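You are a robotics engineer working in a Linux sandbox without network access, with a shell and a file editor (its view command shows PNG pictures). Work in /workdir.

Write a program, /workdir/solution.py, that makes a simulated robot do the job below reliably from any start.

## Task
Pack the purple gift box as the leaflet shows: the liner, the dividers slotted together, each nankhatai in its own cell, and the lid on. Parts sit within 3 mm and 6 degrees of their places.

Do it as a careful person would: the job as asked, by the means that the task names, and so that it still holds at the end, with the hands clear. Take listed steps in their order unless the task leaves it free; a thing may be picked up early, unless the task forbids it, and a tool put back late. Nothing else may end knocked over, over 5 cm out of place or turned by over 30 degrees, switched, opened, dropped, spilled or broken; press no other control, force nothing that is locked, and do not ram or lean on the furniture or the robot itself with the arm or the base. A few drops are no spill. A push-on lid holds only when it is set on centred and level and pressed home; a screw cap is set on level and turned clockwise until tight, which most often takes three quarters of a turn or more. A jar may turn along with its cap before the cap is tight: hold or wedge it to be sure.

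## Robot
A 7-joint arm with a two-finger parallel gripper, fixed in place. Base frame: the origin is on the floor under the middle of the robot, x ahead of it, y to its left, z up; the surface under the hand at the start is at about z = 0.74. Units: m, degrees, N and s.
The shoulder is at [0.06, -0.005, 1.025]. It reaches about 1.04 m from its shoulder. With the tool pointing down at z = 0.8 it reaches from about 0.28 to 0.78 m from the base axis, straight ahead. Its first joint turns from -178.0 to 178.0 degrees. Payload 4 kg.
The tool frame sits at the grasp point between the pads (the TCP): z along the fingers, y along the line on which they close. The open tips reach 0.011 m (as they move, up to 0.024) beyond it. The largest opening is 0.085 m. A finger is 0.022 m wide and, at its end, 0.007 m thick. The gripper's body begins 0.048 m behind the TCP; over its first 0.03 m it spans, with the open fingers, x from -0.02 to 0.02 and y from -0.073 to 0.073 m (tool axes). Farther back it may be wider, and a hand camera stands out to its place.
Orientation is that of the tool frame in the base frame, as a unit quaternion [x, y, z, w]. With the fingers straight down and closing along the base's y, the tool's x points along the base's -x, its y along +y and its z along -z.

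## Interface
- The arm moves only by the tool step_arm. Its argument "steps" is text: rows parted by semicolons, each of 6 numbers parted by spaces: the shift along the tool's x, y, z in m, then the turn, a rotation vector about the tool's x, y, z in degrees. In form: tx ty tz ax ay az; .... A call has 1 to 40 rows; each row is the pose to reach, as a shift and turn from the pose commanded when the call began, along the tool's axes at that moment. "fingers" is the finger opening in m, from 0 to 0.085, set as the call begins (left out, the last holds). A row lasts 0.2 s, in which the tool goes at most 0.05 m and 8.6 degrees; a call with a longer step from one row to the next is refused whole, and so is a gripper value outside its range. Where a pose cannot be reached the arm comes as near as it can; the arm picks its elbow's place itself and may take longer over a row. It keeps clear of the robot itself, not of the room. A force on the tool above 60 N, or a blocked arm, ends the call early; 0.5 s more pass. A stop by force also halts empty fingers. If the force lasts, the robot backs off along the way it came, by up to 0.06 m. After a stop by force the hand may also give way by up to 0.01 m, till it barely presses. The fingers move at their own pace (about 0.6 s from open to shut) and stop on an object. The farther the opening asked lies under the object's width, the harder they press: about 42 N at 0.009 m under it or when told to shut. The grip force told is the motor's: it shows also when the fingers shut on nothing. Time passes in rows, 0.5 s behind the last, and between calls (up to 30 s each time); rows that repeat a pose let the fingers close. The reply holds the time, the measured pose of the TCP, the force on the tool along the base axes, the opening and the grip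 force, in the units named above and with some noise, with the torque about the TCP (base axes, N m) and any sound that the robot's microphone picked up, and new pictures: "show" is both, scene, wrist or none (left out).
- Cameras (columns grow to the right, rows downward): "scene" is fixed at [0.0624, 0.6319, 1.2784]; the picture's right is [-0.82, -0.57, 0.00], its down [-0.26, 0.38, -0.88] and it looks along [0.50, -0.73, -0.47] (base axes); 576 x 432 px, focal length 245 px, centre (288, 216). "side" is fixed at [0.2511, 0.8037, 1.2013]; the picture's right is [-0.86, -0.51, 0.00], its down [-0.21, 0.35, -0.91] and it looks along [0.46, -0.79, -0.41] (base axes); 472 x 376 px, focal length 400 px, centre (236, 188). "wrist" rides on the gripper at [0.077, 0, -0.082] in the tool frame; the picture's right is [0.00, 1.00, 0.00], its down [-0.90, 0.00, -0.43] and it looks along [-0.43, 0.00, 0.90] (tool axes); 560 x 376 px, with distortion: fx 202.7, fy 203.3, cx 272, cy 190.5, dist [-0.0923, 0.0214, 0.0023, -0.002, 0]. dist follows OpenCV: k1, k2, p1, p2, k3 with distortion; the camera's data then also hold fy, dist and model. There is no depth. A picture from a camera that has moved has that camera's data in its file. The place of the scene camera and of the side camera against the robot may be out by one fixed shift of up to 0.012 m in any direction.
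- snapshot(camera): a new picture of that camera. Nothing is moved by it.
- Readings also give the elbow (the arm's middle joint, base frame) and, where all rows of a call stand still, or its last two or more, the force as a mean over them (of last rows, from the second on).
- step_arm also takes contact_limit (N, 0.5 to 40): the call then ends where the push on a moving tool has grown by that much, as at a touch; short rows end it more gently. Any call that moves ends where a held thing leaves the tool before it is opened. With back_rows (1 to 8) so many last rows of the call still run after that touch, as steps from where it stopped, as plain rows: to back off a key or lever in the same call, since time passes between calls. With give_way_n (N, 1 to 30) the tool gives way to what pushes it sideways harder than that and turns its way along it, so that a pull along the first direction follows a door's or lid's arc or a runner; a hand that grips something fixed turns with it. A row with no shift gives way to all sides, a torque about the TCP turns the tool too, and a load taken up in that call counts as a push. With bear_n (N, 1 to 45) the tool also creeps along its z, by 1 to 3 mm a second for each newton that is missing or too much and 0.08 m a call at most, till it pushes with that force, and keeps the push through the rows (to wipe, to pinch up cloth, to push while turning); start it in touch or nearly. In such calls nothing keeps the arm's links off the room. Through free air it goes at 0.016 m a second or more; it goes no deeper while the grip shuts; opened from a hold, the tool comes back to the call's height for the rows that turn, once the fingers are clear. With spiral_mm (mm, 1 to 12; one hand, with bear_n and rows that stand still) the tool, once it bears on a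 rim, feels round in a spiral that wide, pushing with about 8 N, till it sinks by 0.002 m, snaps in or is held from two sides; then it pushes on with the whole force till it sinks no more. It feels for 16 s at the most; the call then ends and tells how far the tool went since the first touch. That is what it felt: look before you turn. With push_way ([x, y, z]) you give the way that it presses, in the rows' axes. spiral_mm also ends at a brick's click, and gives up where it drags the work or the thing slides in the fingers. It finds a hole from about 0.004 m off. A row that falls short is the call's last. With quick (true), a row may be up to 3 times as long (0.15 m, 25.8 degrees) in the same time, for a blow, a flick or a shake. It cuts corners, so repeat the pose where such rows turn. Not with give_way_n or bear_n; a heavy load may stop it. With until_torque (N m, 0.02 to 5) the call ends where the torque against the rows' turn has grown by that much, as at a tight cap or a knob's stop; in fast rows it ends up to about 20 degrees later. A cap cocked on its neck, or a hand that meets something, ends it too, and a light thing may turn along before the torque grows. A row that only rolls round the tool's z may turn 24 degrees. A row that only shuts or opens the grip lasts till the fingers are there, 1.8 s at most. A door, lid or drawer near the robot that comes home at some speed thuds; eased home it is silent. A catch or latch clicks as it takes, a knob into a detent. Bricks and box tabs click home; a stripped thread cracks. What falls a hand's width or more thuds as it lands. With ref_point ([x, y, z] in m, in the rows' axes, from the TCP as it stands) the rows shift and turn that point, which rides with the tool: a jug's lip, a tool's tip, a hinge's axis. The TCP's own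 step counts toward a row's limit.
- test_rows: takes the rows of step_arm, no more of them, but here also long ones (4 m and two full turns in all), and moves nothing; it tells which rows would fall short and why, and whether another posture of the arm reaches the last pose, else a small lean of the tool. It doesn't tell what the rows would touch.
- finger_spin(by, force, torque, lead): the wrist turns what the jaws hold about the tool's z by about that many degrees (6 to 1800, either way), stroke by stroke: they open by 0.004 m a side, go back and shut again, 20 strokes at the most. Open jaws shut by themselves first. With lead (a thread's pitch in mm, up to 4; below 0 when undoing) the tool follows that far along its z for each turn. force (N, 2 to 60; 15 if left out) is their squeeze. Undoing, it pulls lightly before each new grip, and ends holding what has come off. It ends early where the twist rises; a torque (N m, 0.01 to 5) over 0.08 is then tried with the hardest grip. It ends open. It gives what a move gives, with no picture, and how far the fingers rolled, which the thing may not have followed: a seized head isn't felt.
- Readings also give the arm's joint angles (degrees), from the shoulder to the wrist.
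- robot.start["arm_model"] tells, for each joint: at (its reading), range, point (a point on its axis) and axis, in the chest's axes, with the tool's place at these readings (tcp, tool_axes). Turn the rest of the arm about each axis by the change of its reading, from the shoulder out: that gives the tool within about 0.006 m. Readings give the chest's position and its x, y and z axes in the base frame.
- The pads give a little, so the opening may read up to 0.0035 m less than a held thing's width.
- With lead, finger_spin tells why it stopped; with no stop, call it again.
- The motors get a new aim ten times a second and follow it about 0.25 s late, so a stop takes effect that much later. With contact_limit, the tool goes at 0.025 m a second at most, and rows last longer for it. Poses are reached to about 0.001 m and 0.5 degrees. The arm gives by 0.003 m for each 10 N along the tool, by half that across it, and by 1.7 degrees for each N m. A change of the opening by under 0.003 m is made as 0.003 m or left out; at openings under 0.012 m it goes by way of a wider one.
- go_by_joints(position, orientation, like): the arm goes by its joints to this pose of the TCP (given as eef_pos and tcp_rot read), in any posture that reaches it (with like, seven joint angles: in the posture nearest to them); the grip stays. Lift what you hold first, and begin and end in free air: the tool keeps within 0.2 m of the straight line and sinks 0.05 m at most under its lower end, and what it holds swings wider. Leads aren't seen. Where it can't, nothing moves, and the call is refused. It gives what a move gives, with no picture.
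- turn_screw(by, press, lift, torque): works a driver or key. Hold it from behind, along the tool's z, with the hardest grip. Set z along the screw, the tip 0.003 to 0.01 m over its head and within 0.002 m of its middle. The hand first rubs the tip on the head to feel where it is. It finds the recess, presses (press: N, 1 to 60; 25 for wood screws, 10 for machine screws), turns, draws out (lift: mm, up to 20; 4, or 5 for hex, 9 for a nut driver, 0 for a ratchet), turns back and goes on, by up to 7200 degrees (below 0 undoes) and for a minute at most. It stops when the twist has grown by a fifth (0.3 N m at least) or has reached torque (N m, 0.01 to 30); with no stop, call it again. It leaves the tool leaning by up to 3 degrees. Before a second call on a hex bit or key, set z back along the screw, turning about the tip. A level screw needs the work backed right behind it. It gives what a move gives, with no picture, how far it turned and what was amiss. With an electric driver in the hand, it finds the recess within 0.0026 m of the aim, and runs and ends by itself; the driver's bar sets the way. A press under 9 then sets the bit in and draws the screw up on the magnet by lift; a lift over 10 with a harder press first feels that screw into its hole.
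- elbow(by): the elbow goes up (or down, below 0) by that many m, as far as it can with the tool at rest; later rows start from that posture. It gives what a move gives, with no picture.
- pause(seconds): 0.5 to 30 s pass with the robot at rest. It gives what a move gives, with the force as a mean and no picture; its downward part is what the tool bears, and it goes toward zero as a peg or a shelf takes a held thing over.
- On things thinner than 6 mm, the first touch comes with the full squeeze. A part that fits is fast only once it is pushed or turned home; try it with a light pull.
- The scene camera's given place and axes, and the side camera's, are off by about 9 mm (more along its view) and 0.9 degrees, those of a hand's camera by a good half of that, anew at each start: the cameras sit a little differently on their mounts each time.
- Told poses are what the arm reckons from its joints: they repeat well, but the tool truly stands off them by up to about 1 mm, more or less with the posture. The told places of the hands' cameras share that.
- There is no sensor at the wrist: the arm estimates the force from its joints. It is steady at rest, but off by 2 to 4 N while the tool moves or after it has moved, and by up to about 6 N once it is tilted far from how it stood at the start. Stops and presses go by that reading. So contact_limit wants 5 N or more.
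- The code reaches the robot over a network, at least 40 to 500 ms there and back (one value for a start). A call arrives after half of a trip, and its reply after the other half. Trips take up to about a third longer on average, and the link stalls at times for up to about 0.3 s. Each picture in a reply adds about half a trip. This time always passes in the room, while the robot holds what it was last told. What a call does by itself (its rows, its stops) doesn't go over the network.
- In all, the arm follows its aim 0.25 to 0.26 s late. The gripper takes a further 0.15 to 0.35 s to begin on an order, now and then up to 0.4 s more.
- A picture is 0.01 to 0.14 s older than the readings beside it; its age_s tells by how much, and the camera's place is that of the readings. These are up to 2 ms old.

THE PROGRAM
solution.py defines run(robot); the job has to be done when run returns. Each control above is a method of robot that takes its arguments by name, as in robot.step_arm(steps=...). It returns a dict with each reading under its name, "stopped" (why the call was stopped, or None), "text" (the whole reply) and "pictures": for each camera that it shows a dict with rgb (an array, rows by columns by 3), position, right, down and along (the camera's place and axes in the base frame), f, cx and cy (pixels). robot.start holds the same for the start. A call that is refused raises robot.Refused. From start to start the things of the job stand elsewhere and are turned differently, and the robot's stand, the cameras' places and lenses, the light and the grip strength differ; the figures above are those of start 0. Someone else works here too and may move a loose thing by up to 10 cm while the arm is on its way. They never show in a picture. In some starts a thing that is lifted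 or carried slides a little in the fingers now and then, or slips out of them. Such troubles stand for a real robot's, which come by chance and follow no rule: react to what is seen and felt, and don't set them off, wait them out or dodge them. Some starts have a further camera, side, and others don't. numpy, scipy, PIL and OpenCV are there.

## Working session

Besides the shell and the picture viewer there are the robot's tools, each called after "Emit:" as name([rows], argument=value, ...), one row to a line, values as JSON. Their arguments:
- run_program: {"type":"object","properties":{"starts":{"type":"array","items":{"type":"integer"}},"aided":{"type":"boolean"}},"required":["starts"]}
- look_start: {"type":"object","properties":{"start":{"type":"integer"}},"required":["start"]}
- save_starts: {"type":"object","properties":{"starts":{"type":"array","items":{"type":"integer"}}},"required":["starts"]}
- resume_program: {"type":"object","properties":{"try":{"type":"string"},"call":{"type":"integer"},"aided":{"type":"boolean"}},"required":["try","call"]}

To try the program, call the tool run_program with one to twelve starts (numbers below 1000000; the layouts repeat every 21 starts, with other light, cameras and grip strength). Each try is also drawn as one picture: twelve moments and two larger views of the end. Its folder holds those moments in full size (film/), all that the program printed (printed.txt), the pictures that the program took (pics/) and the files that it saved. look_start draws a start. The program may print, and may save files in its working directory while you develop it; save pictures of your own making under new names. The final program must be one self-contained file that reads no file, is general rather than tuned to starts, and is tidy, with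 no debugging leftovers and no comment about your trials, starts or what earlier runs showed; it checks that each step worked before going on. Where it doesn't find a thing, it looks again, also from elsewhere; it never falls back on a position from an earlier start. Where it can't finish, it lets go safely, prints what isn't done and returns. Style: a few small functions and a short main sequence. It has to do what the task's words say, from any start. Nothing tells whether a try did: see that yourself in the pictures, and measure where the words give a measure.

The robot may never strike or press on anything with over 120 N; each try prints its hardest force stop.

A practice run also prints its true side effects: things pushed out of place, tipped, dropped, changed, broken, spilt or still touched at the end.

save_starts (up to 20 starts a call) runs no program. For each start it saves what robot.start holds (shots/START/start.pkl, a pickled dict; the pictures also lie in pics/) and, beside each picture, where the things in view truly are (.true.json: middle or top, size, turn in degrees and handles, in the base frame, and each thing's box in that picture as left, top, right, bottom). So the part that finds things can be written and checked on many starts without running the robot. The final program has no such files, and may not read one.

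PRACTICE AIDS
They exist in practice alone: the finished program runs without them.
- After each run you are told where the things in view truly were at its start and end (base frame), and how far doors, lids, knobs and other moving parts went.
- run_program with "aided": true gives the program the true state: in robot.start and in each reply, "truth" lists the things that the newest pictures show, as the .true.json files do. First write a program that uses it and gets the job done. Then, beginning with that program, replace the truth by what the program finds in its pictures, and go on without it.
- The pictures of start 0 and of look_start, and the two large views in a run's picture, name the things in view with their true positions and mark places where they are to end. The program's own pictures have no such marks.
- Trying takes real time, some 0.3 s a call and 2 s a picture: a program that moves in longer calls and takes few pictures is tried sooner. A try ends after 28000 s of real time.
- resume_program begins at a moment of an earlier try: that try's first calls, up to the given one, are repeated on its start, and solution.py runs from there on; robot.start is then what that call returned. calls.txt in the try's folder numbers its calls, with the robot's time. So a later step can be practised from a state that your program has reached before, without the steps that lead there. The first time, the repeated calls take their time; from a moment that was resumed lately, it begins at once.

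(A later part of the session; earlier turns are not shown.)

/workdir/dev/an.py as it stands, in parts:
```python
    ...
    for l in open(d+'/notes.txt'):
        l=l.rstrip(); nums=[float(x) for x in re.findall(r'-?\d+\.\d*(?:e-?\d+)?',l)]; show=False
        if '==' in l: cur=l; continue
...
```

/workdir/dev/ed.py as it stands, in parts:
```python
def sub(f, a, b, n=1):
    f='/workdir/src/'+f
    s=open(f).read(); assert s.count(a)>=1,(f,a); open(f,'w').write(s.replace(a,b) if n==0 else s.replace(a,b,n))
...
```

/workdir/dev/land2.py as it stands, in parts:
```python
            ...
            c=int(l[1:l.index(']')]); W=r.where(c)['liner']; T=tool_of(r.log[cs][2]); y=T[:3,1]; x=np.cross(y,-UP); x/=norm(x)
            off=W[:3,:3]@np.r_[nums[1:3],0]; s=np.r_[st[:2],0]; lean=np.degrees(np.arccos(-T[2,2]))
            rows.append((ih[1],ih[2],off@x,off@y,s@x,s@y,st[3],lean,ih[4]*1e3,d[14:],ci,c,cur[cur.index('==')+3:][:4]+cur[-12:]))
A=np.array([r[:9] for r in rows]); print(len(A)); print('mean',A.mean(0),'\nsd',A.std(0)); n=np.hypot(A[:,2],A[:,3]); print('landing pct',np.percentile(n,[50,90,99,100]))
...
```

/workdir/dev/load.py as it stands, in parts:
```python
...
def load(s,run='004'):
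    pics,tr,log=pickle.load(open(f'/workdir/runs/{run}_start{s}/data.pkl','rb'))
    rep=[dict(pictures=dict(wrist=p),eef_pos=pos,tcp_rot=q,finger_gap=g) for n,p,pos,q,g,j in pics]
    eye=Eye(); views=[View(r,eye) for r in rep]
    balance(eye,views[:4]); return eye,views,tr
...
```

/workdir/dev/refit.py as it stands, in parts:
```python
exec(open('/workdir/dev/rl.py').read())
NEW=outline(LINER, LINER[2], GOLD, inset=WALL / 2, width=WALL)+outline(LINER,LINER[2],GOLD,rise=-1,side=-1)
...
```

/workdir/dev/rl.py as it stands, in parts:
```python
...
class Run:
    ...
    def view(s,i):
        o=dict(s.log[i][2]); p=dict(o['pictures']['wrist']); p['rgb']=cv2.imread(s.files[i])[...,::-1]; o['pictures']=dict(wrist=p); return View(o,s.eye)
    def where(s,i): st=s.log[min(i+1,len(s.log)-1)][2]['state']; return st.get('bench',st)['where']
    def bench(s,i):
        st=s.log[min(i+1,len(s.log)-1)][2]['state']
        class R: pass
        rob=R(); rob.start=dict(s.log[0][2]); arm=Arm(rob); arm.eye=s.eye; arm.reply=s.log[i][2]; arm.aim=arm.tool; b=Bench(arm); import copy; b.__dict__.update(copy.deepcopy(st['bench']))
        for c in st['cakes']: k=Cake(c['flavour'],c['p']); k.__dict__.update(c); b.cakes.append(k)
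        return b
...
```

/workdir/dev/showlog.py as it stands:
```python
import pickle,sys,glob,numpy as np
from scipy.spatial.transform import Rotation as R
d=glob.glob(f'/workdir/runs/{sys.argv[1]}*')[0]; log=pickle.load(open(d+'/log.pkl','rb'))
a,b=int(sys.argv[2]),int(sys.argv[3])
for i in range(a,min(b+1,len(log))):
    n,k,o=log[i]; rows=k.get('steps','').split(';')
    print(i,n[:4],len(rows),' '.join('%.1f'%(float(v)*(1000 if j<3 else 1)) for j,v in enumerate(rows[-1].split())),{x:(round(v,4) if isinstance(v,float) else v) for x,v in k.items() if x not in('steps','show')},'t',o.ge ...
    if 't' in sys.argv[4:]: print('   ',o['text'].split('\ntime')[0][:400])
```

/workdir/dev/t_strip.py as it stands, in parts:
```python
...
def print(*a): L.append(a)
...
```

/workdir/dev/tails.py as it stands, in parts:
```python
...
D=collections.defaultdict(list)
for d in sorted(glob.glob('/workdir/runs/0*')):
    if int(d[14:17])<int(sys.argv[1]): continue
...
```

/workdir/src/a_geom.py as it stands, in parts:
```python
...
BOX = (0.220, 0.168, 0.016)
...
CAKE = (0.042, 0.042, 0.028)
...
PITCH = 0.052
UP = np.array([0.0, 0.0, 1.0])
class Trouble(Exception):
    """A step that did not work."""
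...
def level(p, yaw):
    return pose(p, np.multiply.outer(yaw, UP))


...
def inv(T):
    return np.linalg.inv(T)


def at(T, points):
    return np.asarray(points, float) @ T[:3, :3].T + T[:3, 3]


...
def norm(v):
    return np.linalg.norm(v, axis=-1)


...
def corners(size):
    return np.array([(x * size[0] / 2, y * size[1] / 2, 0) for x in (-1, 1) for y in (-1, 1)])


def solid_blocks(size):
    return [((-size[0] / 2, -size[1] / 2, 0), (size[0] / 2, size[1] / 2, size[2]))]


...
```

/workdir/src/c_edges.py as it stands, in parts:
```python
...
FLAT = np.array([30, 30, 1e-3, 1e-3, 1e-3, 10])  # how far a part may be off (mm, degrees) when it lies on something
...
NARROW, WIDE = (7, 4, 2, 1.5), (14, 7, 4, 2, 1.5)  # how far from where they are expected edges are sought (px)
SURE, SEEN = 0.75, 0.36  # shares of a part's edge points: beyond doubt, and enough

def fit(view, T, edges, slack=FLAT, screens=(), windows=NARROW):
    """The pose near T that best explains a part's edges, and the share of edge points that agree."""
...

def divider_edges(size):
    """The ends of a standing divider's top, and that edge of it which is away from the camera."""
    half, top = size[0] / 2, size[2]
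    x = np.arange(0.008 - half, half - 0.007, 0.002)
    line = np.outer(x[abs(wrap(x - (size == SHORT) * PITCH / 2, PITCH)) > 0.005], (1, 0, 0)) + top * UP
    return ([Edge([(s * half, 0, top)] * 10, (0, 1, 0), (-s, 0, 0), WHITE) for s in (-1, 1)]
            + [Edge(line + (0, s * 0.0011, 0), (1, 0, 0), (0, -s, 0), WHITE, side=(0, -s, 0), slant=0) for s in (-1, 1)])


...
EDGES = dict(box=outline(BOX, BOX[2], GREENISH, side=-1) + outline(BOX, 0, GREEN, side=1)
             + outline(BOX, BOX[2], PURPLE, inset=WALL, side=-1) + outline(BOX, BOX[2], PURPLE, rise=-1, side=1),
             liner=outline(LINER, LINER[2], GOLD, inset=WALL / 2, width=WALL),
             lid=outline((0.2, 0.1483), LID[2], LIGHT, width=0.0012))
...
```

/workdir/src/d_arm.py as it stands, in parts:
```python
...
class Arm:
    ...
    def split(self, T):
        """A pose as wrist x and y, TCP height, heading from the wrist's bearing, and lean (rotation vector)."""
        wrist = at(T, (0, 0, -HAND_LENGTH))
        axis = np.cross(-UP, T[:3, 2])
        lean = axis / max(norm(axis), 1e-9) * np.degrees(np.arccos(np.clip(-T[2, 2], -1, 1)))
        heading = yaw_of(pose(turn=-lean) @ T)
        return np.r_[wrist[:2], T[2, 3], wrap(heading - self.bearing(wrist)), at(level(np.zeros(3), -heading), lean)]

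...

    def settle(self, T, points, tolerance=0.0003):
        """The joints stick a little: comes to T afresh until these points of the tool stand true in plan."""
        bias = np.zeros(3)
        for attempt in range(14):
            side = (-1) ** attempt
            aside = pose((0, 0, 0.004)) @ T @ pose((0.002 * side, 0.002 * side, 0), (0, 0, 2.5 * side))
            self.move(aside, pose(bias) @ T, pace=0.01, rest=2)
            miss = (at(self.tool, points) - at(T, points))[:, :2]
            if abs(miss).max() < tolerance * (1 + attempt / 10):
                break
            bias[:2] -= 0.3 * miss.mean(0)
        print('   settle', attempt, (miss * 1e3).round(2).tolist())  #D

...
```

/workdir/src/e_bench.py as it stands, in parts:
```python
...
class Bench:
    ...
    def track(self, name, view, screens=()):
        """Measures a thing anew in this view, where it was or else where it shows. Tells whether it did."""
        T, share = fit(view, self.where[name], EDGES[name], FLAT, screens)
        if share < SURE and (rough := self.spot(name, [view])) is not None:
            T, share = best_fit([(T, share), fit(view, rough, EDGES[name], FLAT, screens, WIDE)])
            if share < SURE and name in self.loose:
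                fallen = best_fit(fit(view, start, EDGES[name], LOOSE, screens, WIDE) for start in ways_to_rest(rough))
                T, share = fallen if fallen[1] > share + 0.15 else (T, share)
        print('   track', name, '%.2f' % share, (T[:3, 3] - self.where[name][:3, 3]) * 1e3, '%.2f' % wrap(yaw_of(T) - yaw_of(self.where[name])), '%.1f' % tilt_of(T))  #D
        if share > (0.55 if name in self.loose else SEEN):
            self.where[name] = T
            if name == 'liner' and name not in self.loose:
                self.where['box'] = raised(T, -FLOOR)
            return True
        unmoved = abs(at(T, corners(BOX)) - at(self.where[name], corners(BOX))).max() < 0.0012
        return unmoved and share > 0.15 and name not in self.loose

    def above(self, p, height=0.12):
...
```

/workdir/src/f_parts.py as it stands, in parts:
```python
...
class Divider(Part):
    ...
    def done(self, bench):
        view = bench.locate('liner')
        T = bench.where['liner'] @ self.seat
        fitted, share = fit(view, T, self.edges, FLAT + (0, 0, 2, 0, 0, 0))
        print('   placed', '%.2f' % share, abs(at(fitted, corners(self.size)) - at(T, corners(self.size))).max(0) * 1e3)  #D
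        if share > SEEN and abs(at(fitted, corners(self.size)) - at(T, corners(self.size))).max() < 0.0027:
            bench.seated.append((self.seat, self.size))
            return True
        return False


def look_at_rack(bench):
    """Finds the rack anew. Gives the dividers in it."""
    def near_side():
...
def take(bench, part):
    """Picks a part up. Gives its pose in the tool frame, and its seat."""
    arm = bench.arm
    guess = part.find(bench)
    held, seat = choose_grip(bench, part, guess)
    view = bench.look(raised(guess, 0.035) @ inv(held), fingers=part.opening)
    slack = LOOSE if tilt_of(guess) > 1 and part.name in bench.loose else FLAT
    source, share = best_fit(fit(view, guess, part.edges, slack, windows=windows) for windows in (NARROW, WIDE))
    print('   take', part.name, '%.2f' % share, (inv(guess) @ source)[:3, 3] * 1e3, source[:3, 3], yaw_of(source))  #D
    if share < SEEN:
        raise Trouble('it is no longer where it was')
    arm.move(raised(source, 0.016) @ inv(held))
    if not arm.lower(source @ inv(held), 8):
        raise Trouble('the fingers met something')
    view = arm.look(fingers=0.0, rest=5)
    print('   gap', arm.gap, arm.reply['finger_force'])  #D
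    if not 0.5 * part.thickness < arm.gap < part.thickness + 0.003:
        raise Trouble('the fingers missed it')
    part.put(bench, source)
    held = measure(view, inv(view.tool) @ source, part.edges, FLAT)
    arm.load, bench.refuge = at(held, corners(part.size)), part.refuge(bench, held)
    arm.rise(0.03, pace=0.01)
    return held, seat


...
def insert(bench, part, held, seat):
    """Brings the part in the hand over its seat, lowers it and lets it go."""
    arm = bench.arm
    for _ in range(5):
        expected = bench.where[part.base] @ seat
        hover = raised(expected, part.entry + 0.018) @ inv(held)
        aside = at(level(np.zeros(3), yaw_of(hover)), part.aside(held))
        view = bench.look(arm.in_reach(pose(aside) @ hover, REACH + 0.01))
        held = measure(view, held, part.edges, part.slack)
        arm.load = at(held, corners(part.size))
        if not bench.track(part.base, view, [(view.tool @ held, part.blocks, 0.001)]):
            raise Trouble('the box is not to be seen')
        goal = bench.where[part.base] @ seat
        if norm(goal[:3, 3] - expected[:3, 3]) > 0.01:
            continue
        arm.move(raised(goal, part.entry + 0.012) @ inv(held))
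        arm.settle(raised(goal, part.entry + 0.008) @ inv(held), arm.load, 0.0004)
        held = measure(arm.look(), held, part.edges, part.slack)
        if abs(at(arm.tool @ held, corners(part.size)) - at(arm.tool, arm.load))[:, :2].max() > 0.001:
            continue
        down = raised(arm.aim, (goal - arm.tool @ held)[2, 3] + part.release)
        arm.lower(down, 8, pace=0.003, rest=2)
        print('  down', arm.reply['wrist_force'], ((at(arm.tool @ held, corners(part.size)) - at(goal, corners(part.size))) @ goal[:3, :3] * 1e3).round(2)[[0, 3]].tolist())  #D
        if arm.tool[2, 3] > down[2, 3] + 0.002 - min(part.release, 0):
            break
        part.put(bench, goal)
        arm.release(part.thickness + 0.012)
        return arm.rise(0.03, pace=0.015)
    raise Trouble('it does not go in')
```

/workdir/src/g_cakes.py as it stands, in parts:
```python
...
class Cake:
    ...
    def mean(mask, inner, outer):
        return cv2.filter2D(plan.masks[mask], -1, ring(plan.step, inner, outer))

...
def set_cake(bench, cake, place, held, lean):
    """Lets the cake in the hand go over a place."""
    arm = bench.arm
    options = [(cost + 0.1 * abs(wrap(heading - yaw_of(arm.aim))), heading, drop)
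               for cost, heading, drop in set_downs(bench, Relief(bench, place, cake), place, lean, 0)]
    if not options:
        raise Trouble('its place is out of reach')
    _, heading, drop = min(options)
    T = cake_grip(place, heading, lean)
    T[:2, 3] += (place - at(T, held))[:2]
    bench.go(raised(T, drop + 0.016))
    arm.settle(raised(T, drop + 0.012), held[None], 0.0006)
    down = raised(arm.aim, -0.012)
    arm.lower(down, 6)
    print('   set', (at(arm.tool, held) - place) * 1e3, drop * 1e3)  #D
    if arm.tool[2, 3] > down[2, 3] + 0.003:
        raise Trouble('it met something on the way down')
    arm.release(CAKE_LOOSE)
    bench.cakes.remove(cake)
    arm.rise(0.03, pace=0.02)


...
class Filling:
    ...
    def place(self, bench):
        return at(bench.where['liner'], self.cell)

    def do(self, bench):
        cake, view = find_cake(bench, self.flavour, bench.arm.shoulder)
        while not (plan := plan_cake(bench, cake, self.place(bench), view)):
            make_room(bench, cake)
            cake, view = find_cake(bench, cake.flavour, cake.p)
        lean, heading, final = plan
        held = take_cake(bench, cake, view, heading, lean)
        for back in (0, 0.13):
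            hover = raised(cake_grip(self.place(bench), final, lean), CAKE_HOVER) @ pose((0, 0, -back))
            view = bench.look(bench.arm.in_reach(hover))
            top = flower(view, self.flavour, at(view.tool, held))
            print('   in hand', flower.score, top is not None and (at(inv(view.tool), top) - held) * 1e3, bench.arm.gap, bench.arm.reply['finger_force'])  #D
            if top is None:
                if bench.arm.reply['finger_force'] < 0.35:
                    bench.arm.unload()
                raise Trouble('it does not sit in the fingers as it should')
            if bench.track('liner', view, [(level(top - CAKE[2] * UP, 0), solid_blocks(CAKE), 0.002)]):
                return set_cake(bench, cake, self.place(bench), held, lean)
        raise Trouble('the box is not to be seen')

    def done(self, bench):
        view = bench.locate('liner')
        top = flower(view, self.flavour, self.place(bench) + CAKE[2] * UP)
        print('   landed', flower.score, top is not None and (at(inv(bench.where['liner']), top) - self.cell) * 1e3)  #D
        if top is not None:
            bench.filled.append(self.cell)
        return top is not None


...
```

```bash
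cd /workdir && sed -i 's/np.arccos(-T\[2,2\])/np.arccos(min(1,-T[2,2]))/' dev/land2.py && cat > dev/land4.py <<'E'
exec(open('/workdir/dev/land2.py').read().split("for r,k in zip")[0])
print('ihx ihz offx offy setx sety drop lean gap')
for lo,hi in ((0,2),(2,10),(10,20),(20,35),(35,50),(50,80)):
    m=(A[:,7]>=lo)&(A[:,7]<hi)
    if m.any(): print(lo,hi,m.sum(),'mean',A[m].mean(0).round(2),'sd',A[m].std(0)[2:4].round(2), 'resid',(A[m][:,2:4]-A[m][:,4:6]).std(0).round(2))
for r in sorted(rows,key=lambda r:r[7]):
    if r[7]>=35: print(np.round(r[:9],1),*r[9:])
E
OMP_NUM_THREADS=1 python3 dev/land4.py 28
```

```text
483
mean [-0.038  0.244 -0.048  0.194 -0.064 -0.002 11.017  3.792 41.381] 
sd [0.258 0.259 0.539 0.529 0.361 0.312 2.144 9.936 0.283]
landing pct [0.559 1.25  1.855 3.01 ]
corr 0.16484190171497443 0.47266966330282434 0.47307692893315617
ihx ihz offx offy setx sety drop lean gap
0 2 365 mean [-0.04  0.24 -0.06  0.2  -0.07  0.   10.82  0.18 41.39] sd [0.54 0.51] resid [0.49 0.48]
2 10 69 mean [-0.02  0.19  0.01  0.18 -0.09  0.   11.79  5.72 41.36] sd [0.47 0.49] resid [0.44 0.45]
10 20 25 mean [-0.04  0.32 -0.25  0.23 -0.11 -0.04 11.77 14.71 41.4 ] sd [0.51 0.69] resid [0.48 0.68]
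20 35 10 mean [-0.05  0.41 -0.05  0.09  0.14 -0.15 10.57 28.06 41.42] sd [0.45 0.81] resid [0.27 0.6 ]
35 50 6 mean [-0.15  0.21  0.18 -0.18  0.11  0.07 12.05 42.65 41.17] sd [0.18 0.49] resid [0.27 0.46]
50 80 8 mean [ 0.01  0.35  0.55  0.28  0.26  0.09 11.04 58.46 41.08] sd [0.87 0.59] resid [0.85 0.46]
[-0.3  0.4  0.2  0.2  0.2  0.1 10.1 35.9 41.3] 033_start154 168 174 pist 3, column 4
[-0.1  0.2  0.2 -0.2  0.  -0.4 11.1 36.1 41.1] 041_start175 161 167 pist 3, column 4
[-0.3  0.4  0.   0.4  0.4  0.1 12.4 43.9 41.3] 033_start158 153 159 pist 3, column 4
[-0.1  0.2  0.  -1.1  0.  -0.1 13.4 44.2 41.2] 042_start179 270 276 pist 3, column 4
[-0.1  0.2  0.5  0.2  0.   0.5 12.1 47.9 41. ] 033_start150 163 170 pist 3, column 4
[ 0.   0.   0.2 -0.5  0.   0.2 13.1 47.9 41.1] 041_start171 201 208 pist 3, column 4
[ 0.2  0.4  0.3  1.   0.4  0.5 10.1 52.1 41.2] 033_start157 254 260 coco 3, column 3
[ 0.   0.6  0.1  0.2  0.5  0.1 11.  56.  41.3] 042_start178 290 296 coco 3, column 3
[-0.1  0.5  0.5 -0.1  0.3 -0.5 11.1 59.8 40.8] 033_start147 180 186 pist 3, column 4
[ 0.1 -0.   0.4 -0.3 -0.2  0.   9.9 59.9 41.3] 033_start152 252 258 rose 3, column 2
[-0.1  0.2 -0.3  0.4  0.4  0.6 11.1 59.9 40.7] 033_start153 161 168 pist 3, column 4
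[-0.   0.6  0.7  0.8  0.4  0.2 12.1 60.  41.6] 042_start174 161 167 pist 3, column 4
[-0.   0.4  2.7 -0.7  0.4 -0.3 12.1 60.  40.6] 042_start168 177 184 pist 3, column 4
[ 0.   0.2 -0.1  1.  -0.   0.1 10.9 60.  41.1] 041_start173 228 235 rose 3, column 2
```

```bash
cd /workdir && awk -F'[][]' '$2>=163 && $2<=184' runs/042_start168/notes.txt | cut -c1-170; python3 dev/showlog.py 042_start168 170 184 | cut -c1-150; python3 - <<'E'
import pickle
log=pickle.load(open('/workdir/runs/042_start168/log.pkl','rb')); print([i for i in range(160,186) if log[i][2]['pictures']])
E
```

```text
[165]    cake [0.973 0.362 0.74 ] [0.974 0.363 0.74 ] ((0.99999994), (1.0)) 0.8223062 [0.979 0.366 0.768]
[165]    plan [ 37.994  60.     21.979 409.328]
[166]    again 0.89815396 [0.25 0.5  0.  ]
[169]    close 0.0408 0.0413 0.0
[171]    close 0.0406 0.0413 0.1
[173]    close 0.0404 0.0406 2.1
[174]    gap 0.0406 1.9 0.89511234 [-0.093  0.464 -0.161]
[176]    in hand 0.9060565 [-0.014  0.352 -0.024] 0.0406 1.9
[176]    find liner 0.09
[176]    track liner 0.00 [0. 0. 0.] 0.00 0.0
[177]    in hand 0.90531117 [-0.014  0.352 -0.024] 0.0406 1.8
[177]    track liner 1.00 [ 0.323  1.13  -0.   ] -0.02 0.0
[180]    settle 1 [[-0.0, 0.45]]
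[181]    set [ 0.065  0.474 41.238] 12.112378972382597
[184]    track liner 1.00 [-0.745 -1.462  0.   ] -0.01 0.0
[184]    landed 0.86517644 [ 2.399 -1.434 28.   ]
[184] == rose nankhatai in row 1, column 3
[184]    UNWIND [32.4, 49.9, 59.0, 90.2, 119.0, -51.3, -134.8]
170 step 5 0.0 -0.0 0.0 0.0 0.0 -0.0 {'fingers': 0.056} t 368.6 [0.9668, 0.3612, 0.7675] F [-1.8, 2.0, 1.4] gap 0.0563 0.0  
171 step 5 0.0 -0.0 -0.0 -0.0 0.0 0.0 {'fingers': 0.0406} t 370.7 [0.9668, 0.3612, 0.7675] F [-1.9, 2.1, 1.4] gap 0.0413 0.1  
172 step 5 0.0 -0.0 0.0 0.0 0.0 -0.0 {'fingers': 0.056} t 372.7 [0.9668, 0.3612, 0.7675] F [-1.9, 2.0, 1.4] gap 0.0563 0.0  
173 step 5 0.0 -0.0 0.0 -0.0 0.0 -0.0 {'fingers': 0.0404} t 374.7 [0.9668, 0.3612, 0.7675] F [-1.3, 2.0, 1.4] gap 0.0406 2.1  
174 step 2 0.0 0.0 0.0 -0.0 0.0 0.0 {} t 375.8 [0.9668, 0.3612, 0.7675] F [-1.3, 2.0, 1.4] gap 0.0406 1.9  
175 step 3 26.0 0.0 -15.0 -0.0 -0.0 0.0 {} t 377.1 [0.9673, 0.3611, 0.7975] F [0.3, 3.3, 0.2] gap 0.0406 2.5  
176 step 15 -138.9 193.8 -259.8 23.9 0.0 -13.7 {} t 380.9 [0.766, 0.0711, 0.8076] F [-0.3, 1.8, 0.8] gap 0.0406 1.9  
177 step 6 0.0 -0.2 -129.9 0.0 -0.0 0.0 {} t 383.1 [0.6938, -0.0142, 0.8727] F [-0.1, 2.8, 1.3] gap 0.0406 1.8  
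178 step 5 -6.4 -0.8 134.8 -0.0 0.0 0.0 {} t 384.9 [0.7661, 0.0724, 0.7995] F [0.6, 3.4, -0.3] gap 0.0406 2.4  
179 step 4 -3.4 -0.1 2.1 -0.0 0.0 0.0 {} t 386.4 [0.7667, 0.0726, 0.7954] F [-0.7, 4.2, -0.3] gap 0.0406 2.1  
180 step 4 -0.0 -0.4 -0.1 -0.0 -0.0 0.1 {} t 387.8 [0.766, 0.0734, 0.7952] F [-1.4, 2.9, -1.2] gap 0.0406 1.4  
181 step 2 -10.4 -0.0 6.0 -0.0 -0.0 -0.0 {'contact_limit': 6} t 389.1 [0.7661, 0.0734, 0.7834] F [-0.4, 2.3, -0.7] gap 0.0406 1.7  
182 step 5 0.0 0.0 -0.0 -0.0 -0.0 -0.0 {'fingers': 0.047} t 391.0 [0.7661, 0.0734, 0.7832] F [-0.4, 2.3, -0.5] gap 0.0467 0.1  
183 step 3 26.0 0.0 -15.0 -0.0 -0.0 0.0 {} t 392.2 [0.7661, 0.0733, 0.8136] F [-1.1, 3.0, 0.0] gap 0.0467 0.0  
184 step 11 -5.2 -18.9 -125.9 -31.9 -37.5 38.0 {'fingers': 0.085} t 395.3 [0.6789, 0.0, 0.8725] F [-1.9, 0.2, 1.0] gap 0.0851 0.1  
[165, 166, 174, 176, 177, 184]
```

```bash
cd /workdir && cat > dev/land5.py <<'E'
exec(open('/workdir/dev/rl.py').read())
import re
rows=[]
for d in sorted(glob.glob('/workdir/runs/0*')):
    if int(d[14:17])<int(sys.argv[1]): continue
    try: L=open(d+'/notes.txt').read().splitlines(); r=Run(d[14:])
    except Exception: continue
    st=None;n=0
    for l in L:
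        nums=[float(x) for x in re.findall(r'-?\d+\.\d*(?:e-?\d+)?',l)]; c=int(l[1:l.index(']')])
        if '==' in l:
            st=None;n=0; m=re.search(r'row (\d), column (\d)',l); c0=c
            if m: cell=np.array(((int(m[2])-2.5)*PITCH,(2-int(m[1]))*PITCH,0))
        if 'in hand' in l: n+=1; ci=c
        if 'track liner' in l and c==locals().get('ci'): sh=nums[0]
        if '  set [' in l and n: st=nums; cs=c
        if 'landed' in l and len(nums)>=4 and st:
            W0,W1,W2=r.where(ci-n)['liner'],r.where(ci)['liner'],r.where(c)['liner']
            off=W2[:3,:3]@np.r_[nums[1:3],0]; dd=(at(W1,cell)-at(W0,cell))*1e3; d2=(at(W2,cell)-at(W1,cell))*1e3
            rows.append((*(off[:2]-st[:2]),*dd[:2],*d2[:2],n,sh,*st[:2]))
A=np.array(rows); print(len(A))
for name,m in (('all',A[:,6]>0),('near sure',(A[:,6]==1)&(A[:,7]>0.9)),('near weak',(A[:,6]==1)&(A[:,7]<=0.9)),('back',A[:,6]==2)):
    y,x,z=A[m,:2].ravel(),A[m,2:4].ravel(),A[m,4:6].ravel(); b=x@y/(x@x); print(name,m.sum(),'sd resid %.2f shift %.2f beta %.2f -> %.2f'%(y.std(),x.std(),b,(y-b*x).std()), 'after %.2f'%z.std(), 'settle %.2f'%A[m,8:10].std())
E
OMP_NUM_THREADS=1 python3 dev/land5.py 28
```

```text
Traceback (most recent call last):
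  File "/workdir/dev/land5.py", line 10, in <module>
    nums=[float(x) for x in re.findall(r'-?\d+\.\d*(?:e-?\d+)?',l)]; c=int(l[1:l.index(']')])
                                                                       ~~~^^^^^^^^^^^^^^^^^^^
ValueError: invalid literal for int() with base 10: 'RASH try: _run(_R) | File "solution.py", line 1666, in run | cakes = sorted(bench.cakes, key=lambda c: -(norm(c.p[:2'
```

```bash
cd /workdir && sed -i "s/    for l in L:$/    for l in L:\n        if l[0]!='[': continue/" dev/land5.py && OMP_NUM_THREADS=1 python3 dev/land5.py 28
```

```text
483
all 483 sd resid 0.50 shift 0.36 beta 0.71 -> 0.43 after 0.38 settle 0.34
near sure 289 sd resid 0.47 shift 0.31 beta 0.66 -> 0.43 after 0.33 settle 0.34
near weak 175 sd resid 0.53 shift 0.41 beta 0.74 -> 0.44 after 0.43 settle 0.34
back 19 sd resid 0.57 shift 0.43 beta 0.88 -> 0.44 after 0.48 settle 0.31
```

```bash
cd /workdir && cat >> dev/land5.py <<'E'
for w in (0,0.5,0.75,1):
    for k in (1,0.7):
        e=A[:,:2]-w*A[:,2:4]+k*A[:,8:10]; print(w,k,np.percentile(norm(e),[50,90,99,99.5,100]),np.sort(norm(e))[-5:])
print(np.sort(norm(A[:,2:4]))[-10:])
E
OMP_NUM_THREADS=1 python3 dev/land5.py 28 | tail -9; grep -h " settle" runs/042*/notes.txt | awk '{k=(NF<=5?"cake":"part"); n[k]++; s[k]+=$3; if($3>m[k])m[k]=$3} END{for(k in n)print k,n[k],s[k]/n[k],m[k]}'
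```

```text
0 1 [0.559 1.25  1.855 2.345 3.01 ] [2.015 2.121 2.5   2.795 3.01 ]
0 0.7 [0.538 1.107 1.804 2.405 2.908] [1.865 2.182 2.559 2.659 2.908]
0.5 1 [0.54  1.045 1.628 2.129 2.879] [1.638 1.997 2.22  2.369 2.879]
0.5 0.7 [0.478 0.947 1.436 1.986 2.776] [1.54  1.841 2.087 2.431 2.776]
0.75 1 [0.545 1.005 1.626 1.97  2.813] [1.64  1.935 1.994 2.306 2.813]
0.75 0.7 [0.49  0.911 1.501 1.823 2.71 ] [1.504 1.803 1.836 2.369 2.71 ]
1 1 [0.58  1.004 1.656 1.869 2.747] [1.66  1.689 1.995 2.244 2.747]
1 0.7 [0.54  0.937 1.566 1.767 2.644] [1.617 1.668 1.836 2.308 2.644]
[1.061 1.063 1.132 1.166 1.23  1.279 1.329 1.522 1.712 1.931]
cake 145 0.241379 2
part 84 1.88095 8
```

```bash
cd /workdir && cat > /tmp/p.py <<'E'
exec(open('/workdir/dev/ed.py').read())
sub('e_bench.py', """        unmoved = abs(at(T, corners(BOX)) - at(self.where[name], corners(BOX))).max() < 0.0012
        return unmoved and share > 0.15 and name not in self.loose
""", """        return False

    def unmoved(self, name, view, screens):
        return shows_at(view, self.where[name], EDGES[name], screens)
""")
sub('c_edges.py', """SURE, SEEN = 0.75, 0.36  # shares of a part's edge points: beyond doubt, and enough""",
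 """SURE, SEEN, FAINT = 0.75, 0.36, 0.15  # shares of a part's edge points: beyond doubt, enough to measure, a trace""")
sub('c_edges.py', """def divider_edges(size):""", '''def shows_at(view, T, edges, screens=()):
    """Whether a part shows, if only faintly, about where it is thought to be."""
    fitted, share = fit(view, T, edges, FLAT, screens)
    print('   shows', '%.2f' % share, abs(at(fitted - T, corners(BOX))).max() * 1e3)  #D
    return share > FAINT and abs(at(fitted - T, corners(BOX))).max() < 0.003


def divider_edges(size):''')
sub('f_parts.py', """    if share < SEEN:
        raise Trouble('it does not sit in the fingers as it should')
    return inv(view.tool) @ fitted
""", """    if share > SEEN:
        return inv(view.tool) @ fitted
    if shows_at(view, T, edges):
        return held
    raise Trouble('it does not sit in the fingers as it should')
""")
sub('f_parts.py', """        if not bench.track(part.base, view, [(view.tool @ held, part.blocks, 0.001)]):
""", """        screens = [(view.tool @ held, part.blocks, 0.001)]
        if not (bench.track(part.base, view, screens) or bench.unmoved(part.base, view, screens)):
""")
sub('g_cakes.py', """            if bench.track('liner', view, [(level(top - CAKE[2] * UP, 0), solid_blocks(CAKE), 0.002)]):
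""", """            screens = [(level(top - CAKE[2] * UP, 0), solid_blocks(CAKE), 0.002)]
            if bench.unmoved('liner', view, screens) or bench.track('liner', view, screens):
""")
sub('g_cakes.py', "held[None], 0.0006)", "held[None])")
sub('f_parts.py', "arm.load, 0.0004)", "arm.load)")
sub('d_arm.py', "def settle(self, T, points, tolerance=0.0003):", "def settle(self, T, points):")
sub('d_arm.py', "abs(miss).max() < tolerance * (1 + attempt / 10)", "abs(miss).max() < 0.0004 * (1 + attempt / 10)")
sub('g_cakes.py', """        if top is not None:
            bench.filled.append(self.cell)
        return top is not None
""", """        if top is None:
            return False
        if (off := norm((top - self.place(bench))[:2])) > 0.003:
            print(f'Not done: the {self.name} lies {1000 * off:.1f} mm off the middle of its cell.')
        bench.filled.append(self.cell)
        return True
""")
E
python3 /tmp/p.py && dev/build.sh; awk -F'[][]' '$2>=25 && $2<=150' runs/042_start179/notes.txt | grep -v "find\|divider 0\|notch" | cut -c1-150 | head -70
```

```text
[25]    track liner 1.00 [ 1.257 -0.231 -0.   ] -0.03 0.0
[25]    true? 1.00 [-0.007 -0.037 -0.246] [0.038 0.015 0.016]
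[25] == long divider
[26]    grip 67.4 [((0.531), ([-80.,  -0., -24.,   0.])), ((0.715), ([-89.,  -0., -24.,   0.]))]
[27]    take long divider 1.00 [-1.035  0.243  0.   ] [ 0.604 -0.158  0.745] 98.14269154404185
[30]    gap 0.002 37.6
[30]    held 1.00 [-0.165 -0.501  0.   ] [ 0.     0.    -0.107]
[32]    STOP stopped in row 5: the held thing left the tool; the commanded pose is now the measured one |  [0.2, -1.7, -0.9] [-31.703  -3.156  29.6  ]
[32] TROUBLE long divider: it slipped out of the fingers
[36]    track liner 0.99 [ 0.047  0.133 -0.   ] 0.03 0.0
[36]    placed 0.09 [2.499 0.1   1.717]
[36] NOT DONE
[40]    strips [('0.15', ([ 0.648, -0.152,  0.756]), '87 7'), ('0.56', ([ 0.646, -0.153,  0.745]), '-90 9')]
[44]    strips [('0.19', ([ 0.719, -0.056,  0.762]), '-145 11'), ('0.63', ([ 0.646, -0.151,  0.742]), '-89 0')]
[46]    drag [ 744.567 -145.049  743.458] [11.681  0.172  0.   ] 0 [-1.1, 0.5, 2.8] -0.25362442985821243
[49]    track liner 1.00 [ 7.169 -0.447 -0.   ] 0.32 0.0
[54]    strips [('0.17', ([ 0.724, -0.046,  0.759]), '-150 10'), ('0.70', ([ 0.647, -0.152,  0.742]), '91 0')]
[54]    stray grip -0.039 0.005 -0.003 0 28 1
[57]    STOP stopped in row 2: the force on the tool changed by as much as was asked; the commanded pose now lies on the row's line, as far along as t
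[58]    STOP stopped in row 2: the force on the tool changed by as much as was asked; the commanded pose now lies on the row's line, as far along as t
[59]    edge gap 0.0156 0.0 [0.9, -1.5, 1.8] [ 0.002  0.106 -4.   ]
[62]    track liner 1.00 [ 3.08  -0.583 -0.   ] -0.35 0.0
[67]    strips [('0.19', ([ 0.719, -0.057,  0.762]), '-145 12'), ('0.71', ([ 0.647, -0.151,  0.742]), '91 0')]
[67]    stray grip 0.013 0.005 -0.003 0 28 1
[71]    edge gap 0.018 5.7 [-0.8, -0.2, 5.6] [ 0.005  0.018 -4.   ]
[77]    track liner 1.00 [ 1.457  0.178 -0.   ] 0.12 0.0
[82]    strips [('0.16', ([ 0.502, -0.398,  0.761]), '27 11'), ('0.76', ([ 0.577, -0.4  ,  0.742]), '83 0')]
[82]    stray grip 0 0.008 0 0 42 1
[86]    edge gap 0.0156 0.1 [1.8, -2.6, 5.3] [-0.002 -0.454 -4.   ]
[88]    elbow [8.1, 64.4, 55.0, 79.8, -10.9, 39.3, -70.0]
[90]    track liner 1.00 [-0.188  0.131 -0.   ] -0.01 0.0
[95]    strips [('0.16', ([ 0.525, -0.386,  0.767]), '-40 14'), ('0.79', ([ 0.591, -0.451,  0.742]), '-97 0')]
[95]    stray grip 0.013 0.008 0 0 42 1
[99]    edge gap 0.018 8.0 [0.8, -0.9, 3.3] [-0.013 -0.039 -4.   ]
[105]    track liner 1.00 [ 0.349 -0.268 -0.   ] 0.01 0.0
[110]    strips [('0.17', ([ 0.503, -0.393,  0.761]), '24 12'), ('0.76', ([ 0.58 , -0.401,  0.742]), '-96 0')]
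[110]    stray grip 0 0.008 0 0 42 1
[114]    edge gap 0.018 8.0 [1.2, -0.9, 2.8] [-0.003 -0.314 -4.   ]
[120]    toppled 0.002 [-64.1, 74.7, -32.8, 118.8, 22.0, -102.8, -68.2]
[128]    track liner 1.00 [-0.34   0.156  0.   ] 0.01 0.0
[133]    strips [('0.71', ([ 0.58 , -0.4  ,  0.757]), '-96 0'), ('0.15', ([ 0.58 , -0.4  ,  0.757]), '84 0')]
[133]    grip 102.0 [((0.599), ([-70.,  -0., -24.,   0.])), ((0.726), ([-89.,  -0., -24.,   0.]))]
[134]    take long divider 1.00 [ 1.177 -0.122  0.   ] [ 0.58  -0.401  0.739] -96.04428376071904
[137]    gap 0.002 37.5
[137]    held 1.00 [-0.439 -0.129 -0.   ] [ 0.     0.    -0.171]
[139]    held 1.00 [-0.     0.094  0.022] [-0.     0.    -0.046]
[139]    track liner 1.00 [-0.055  0.062 -0.   ] -0.08 0.0
[147]    settle 6 [[0.19, 0.16], [0.19, 0.15], [-0.58, 0.16], [-0.58, 0.15]]
[148]    held 1.00 [ 0.    -0.07  -0.004] [ 0.    -0.     0.078]
[149]    STOP stopped in row 8: the force on the tool changed by as much as was asked; the commanded pose now lies on the row's line, as far along as 
[150]   down [-0.6, -0.6, 3.3] [[0.14, 0.78, 1.09], [0.14, 0.29, 2.67]]
```

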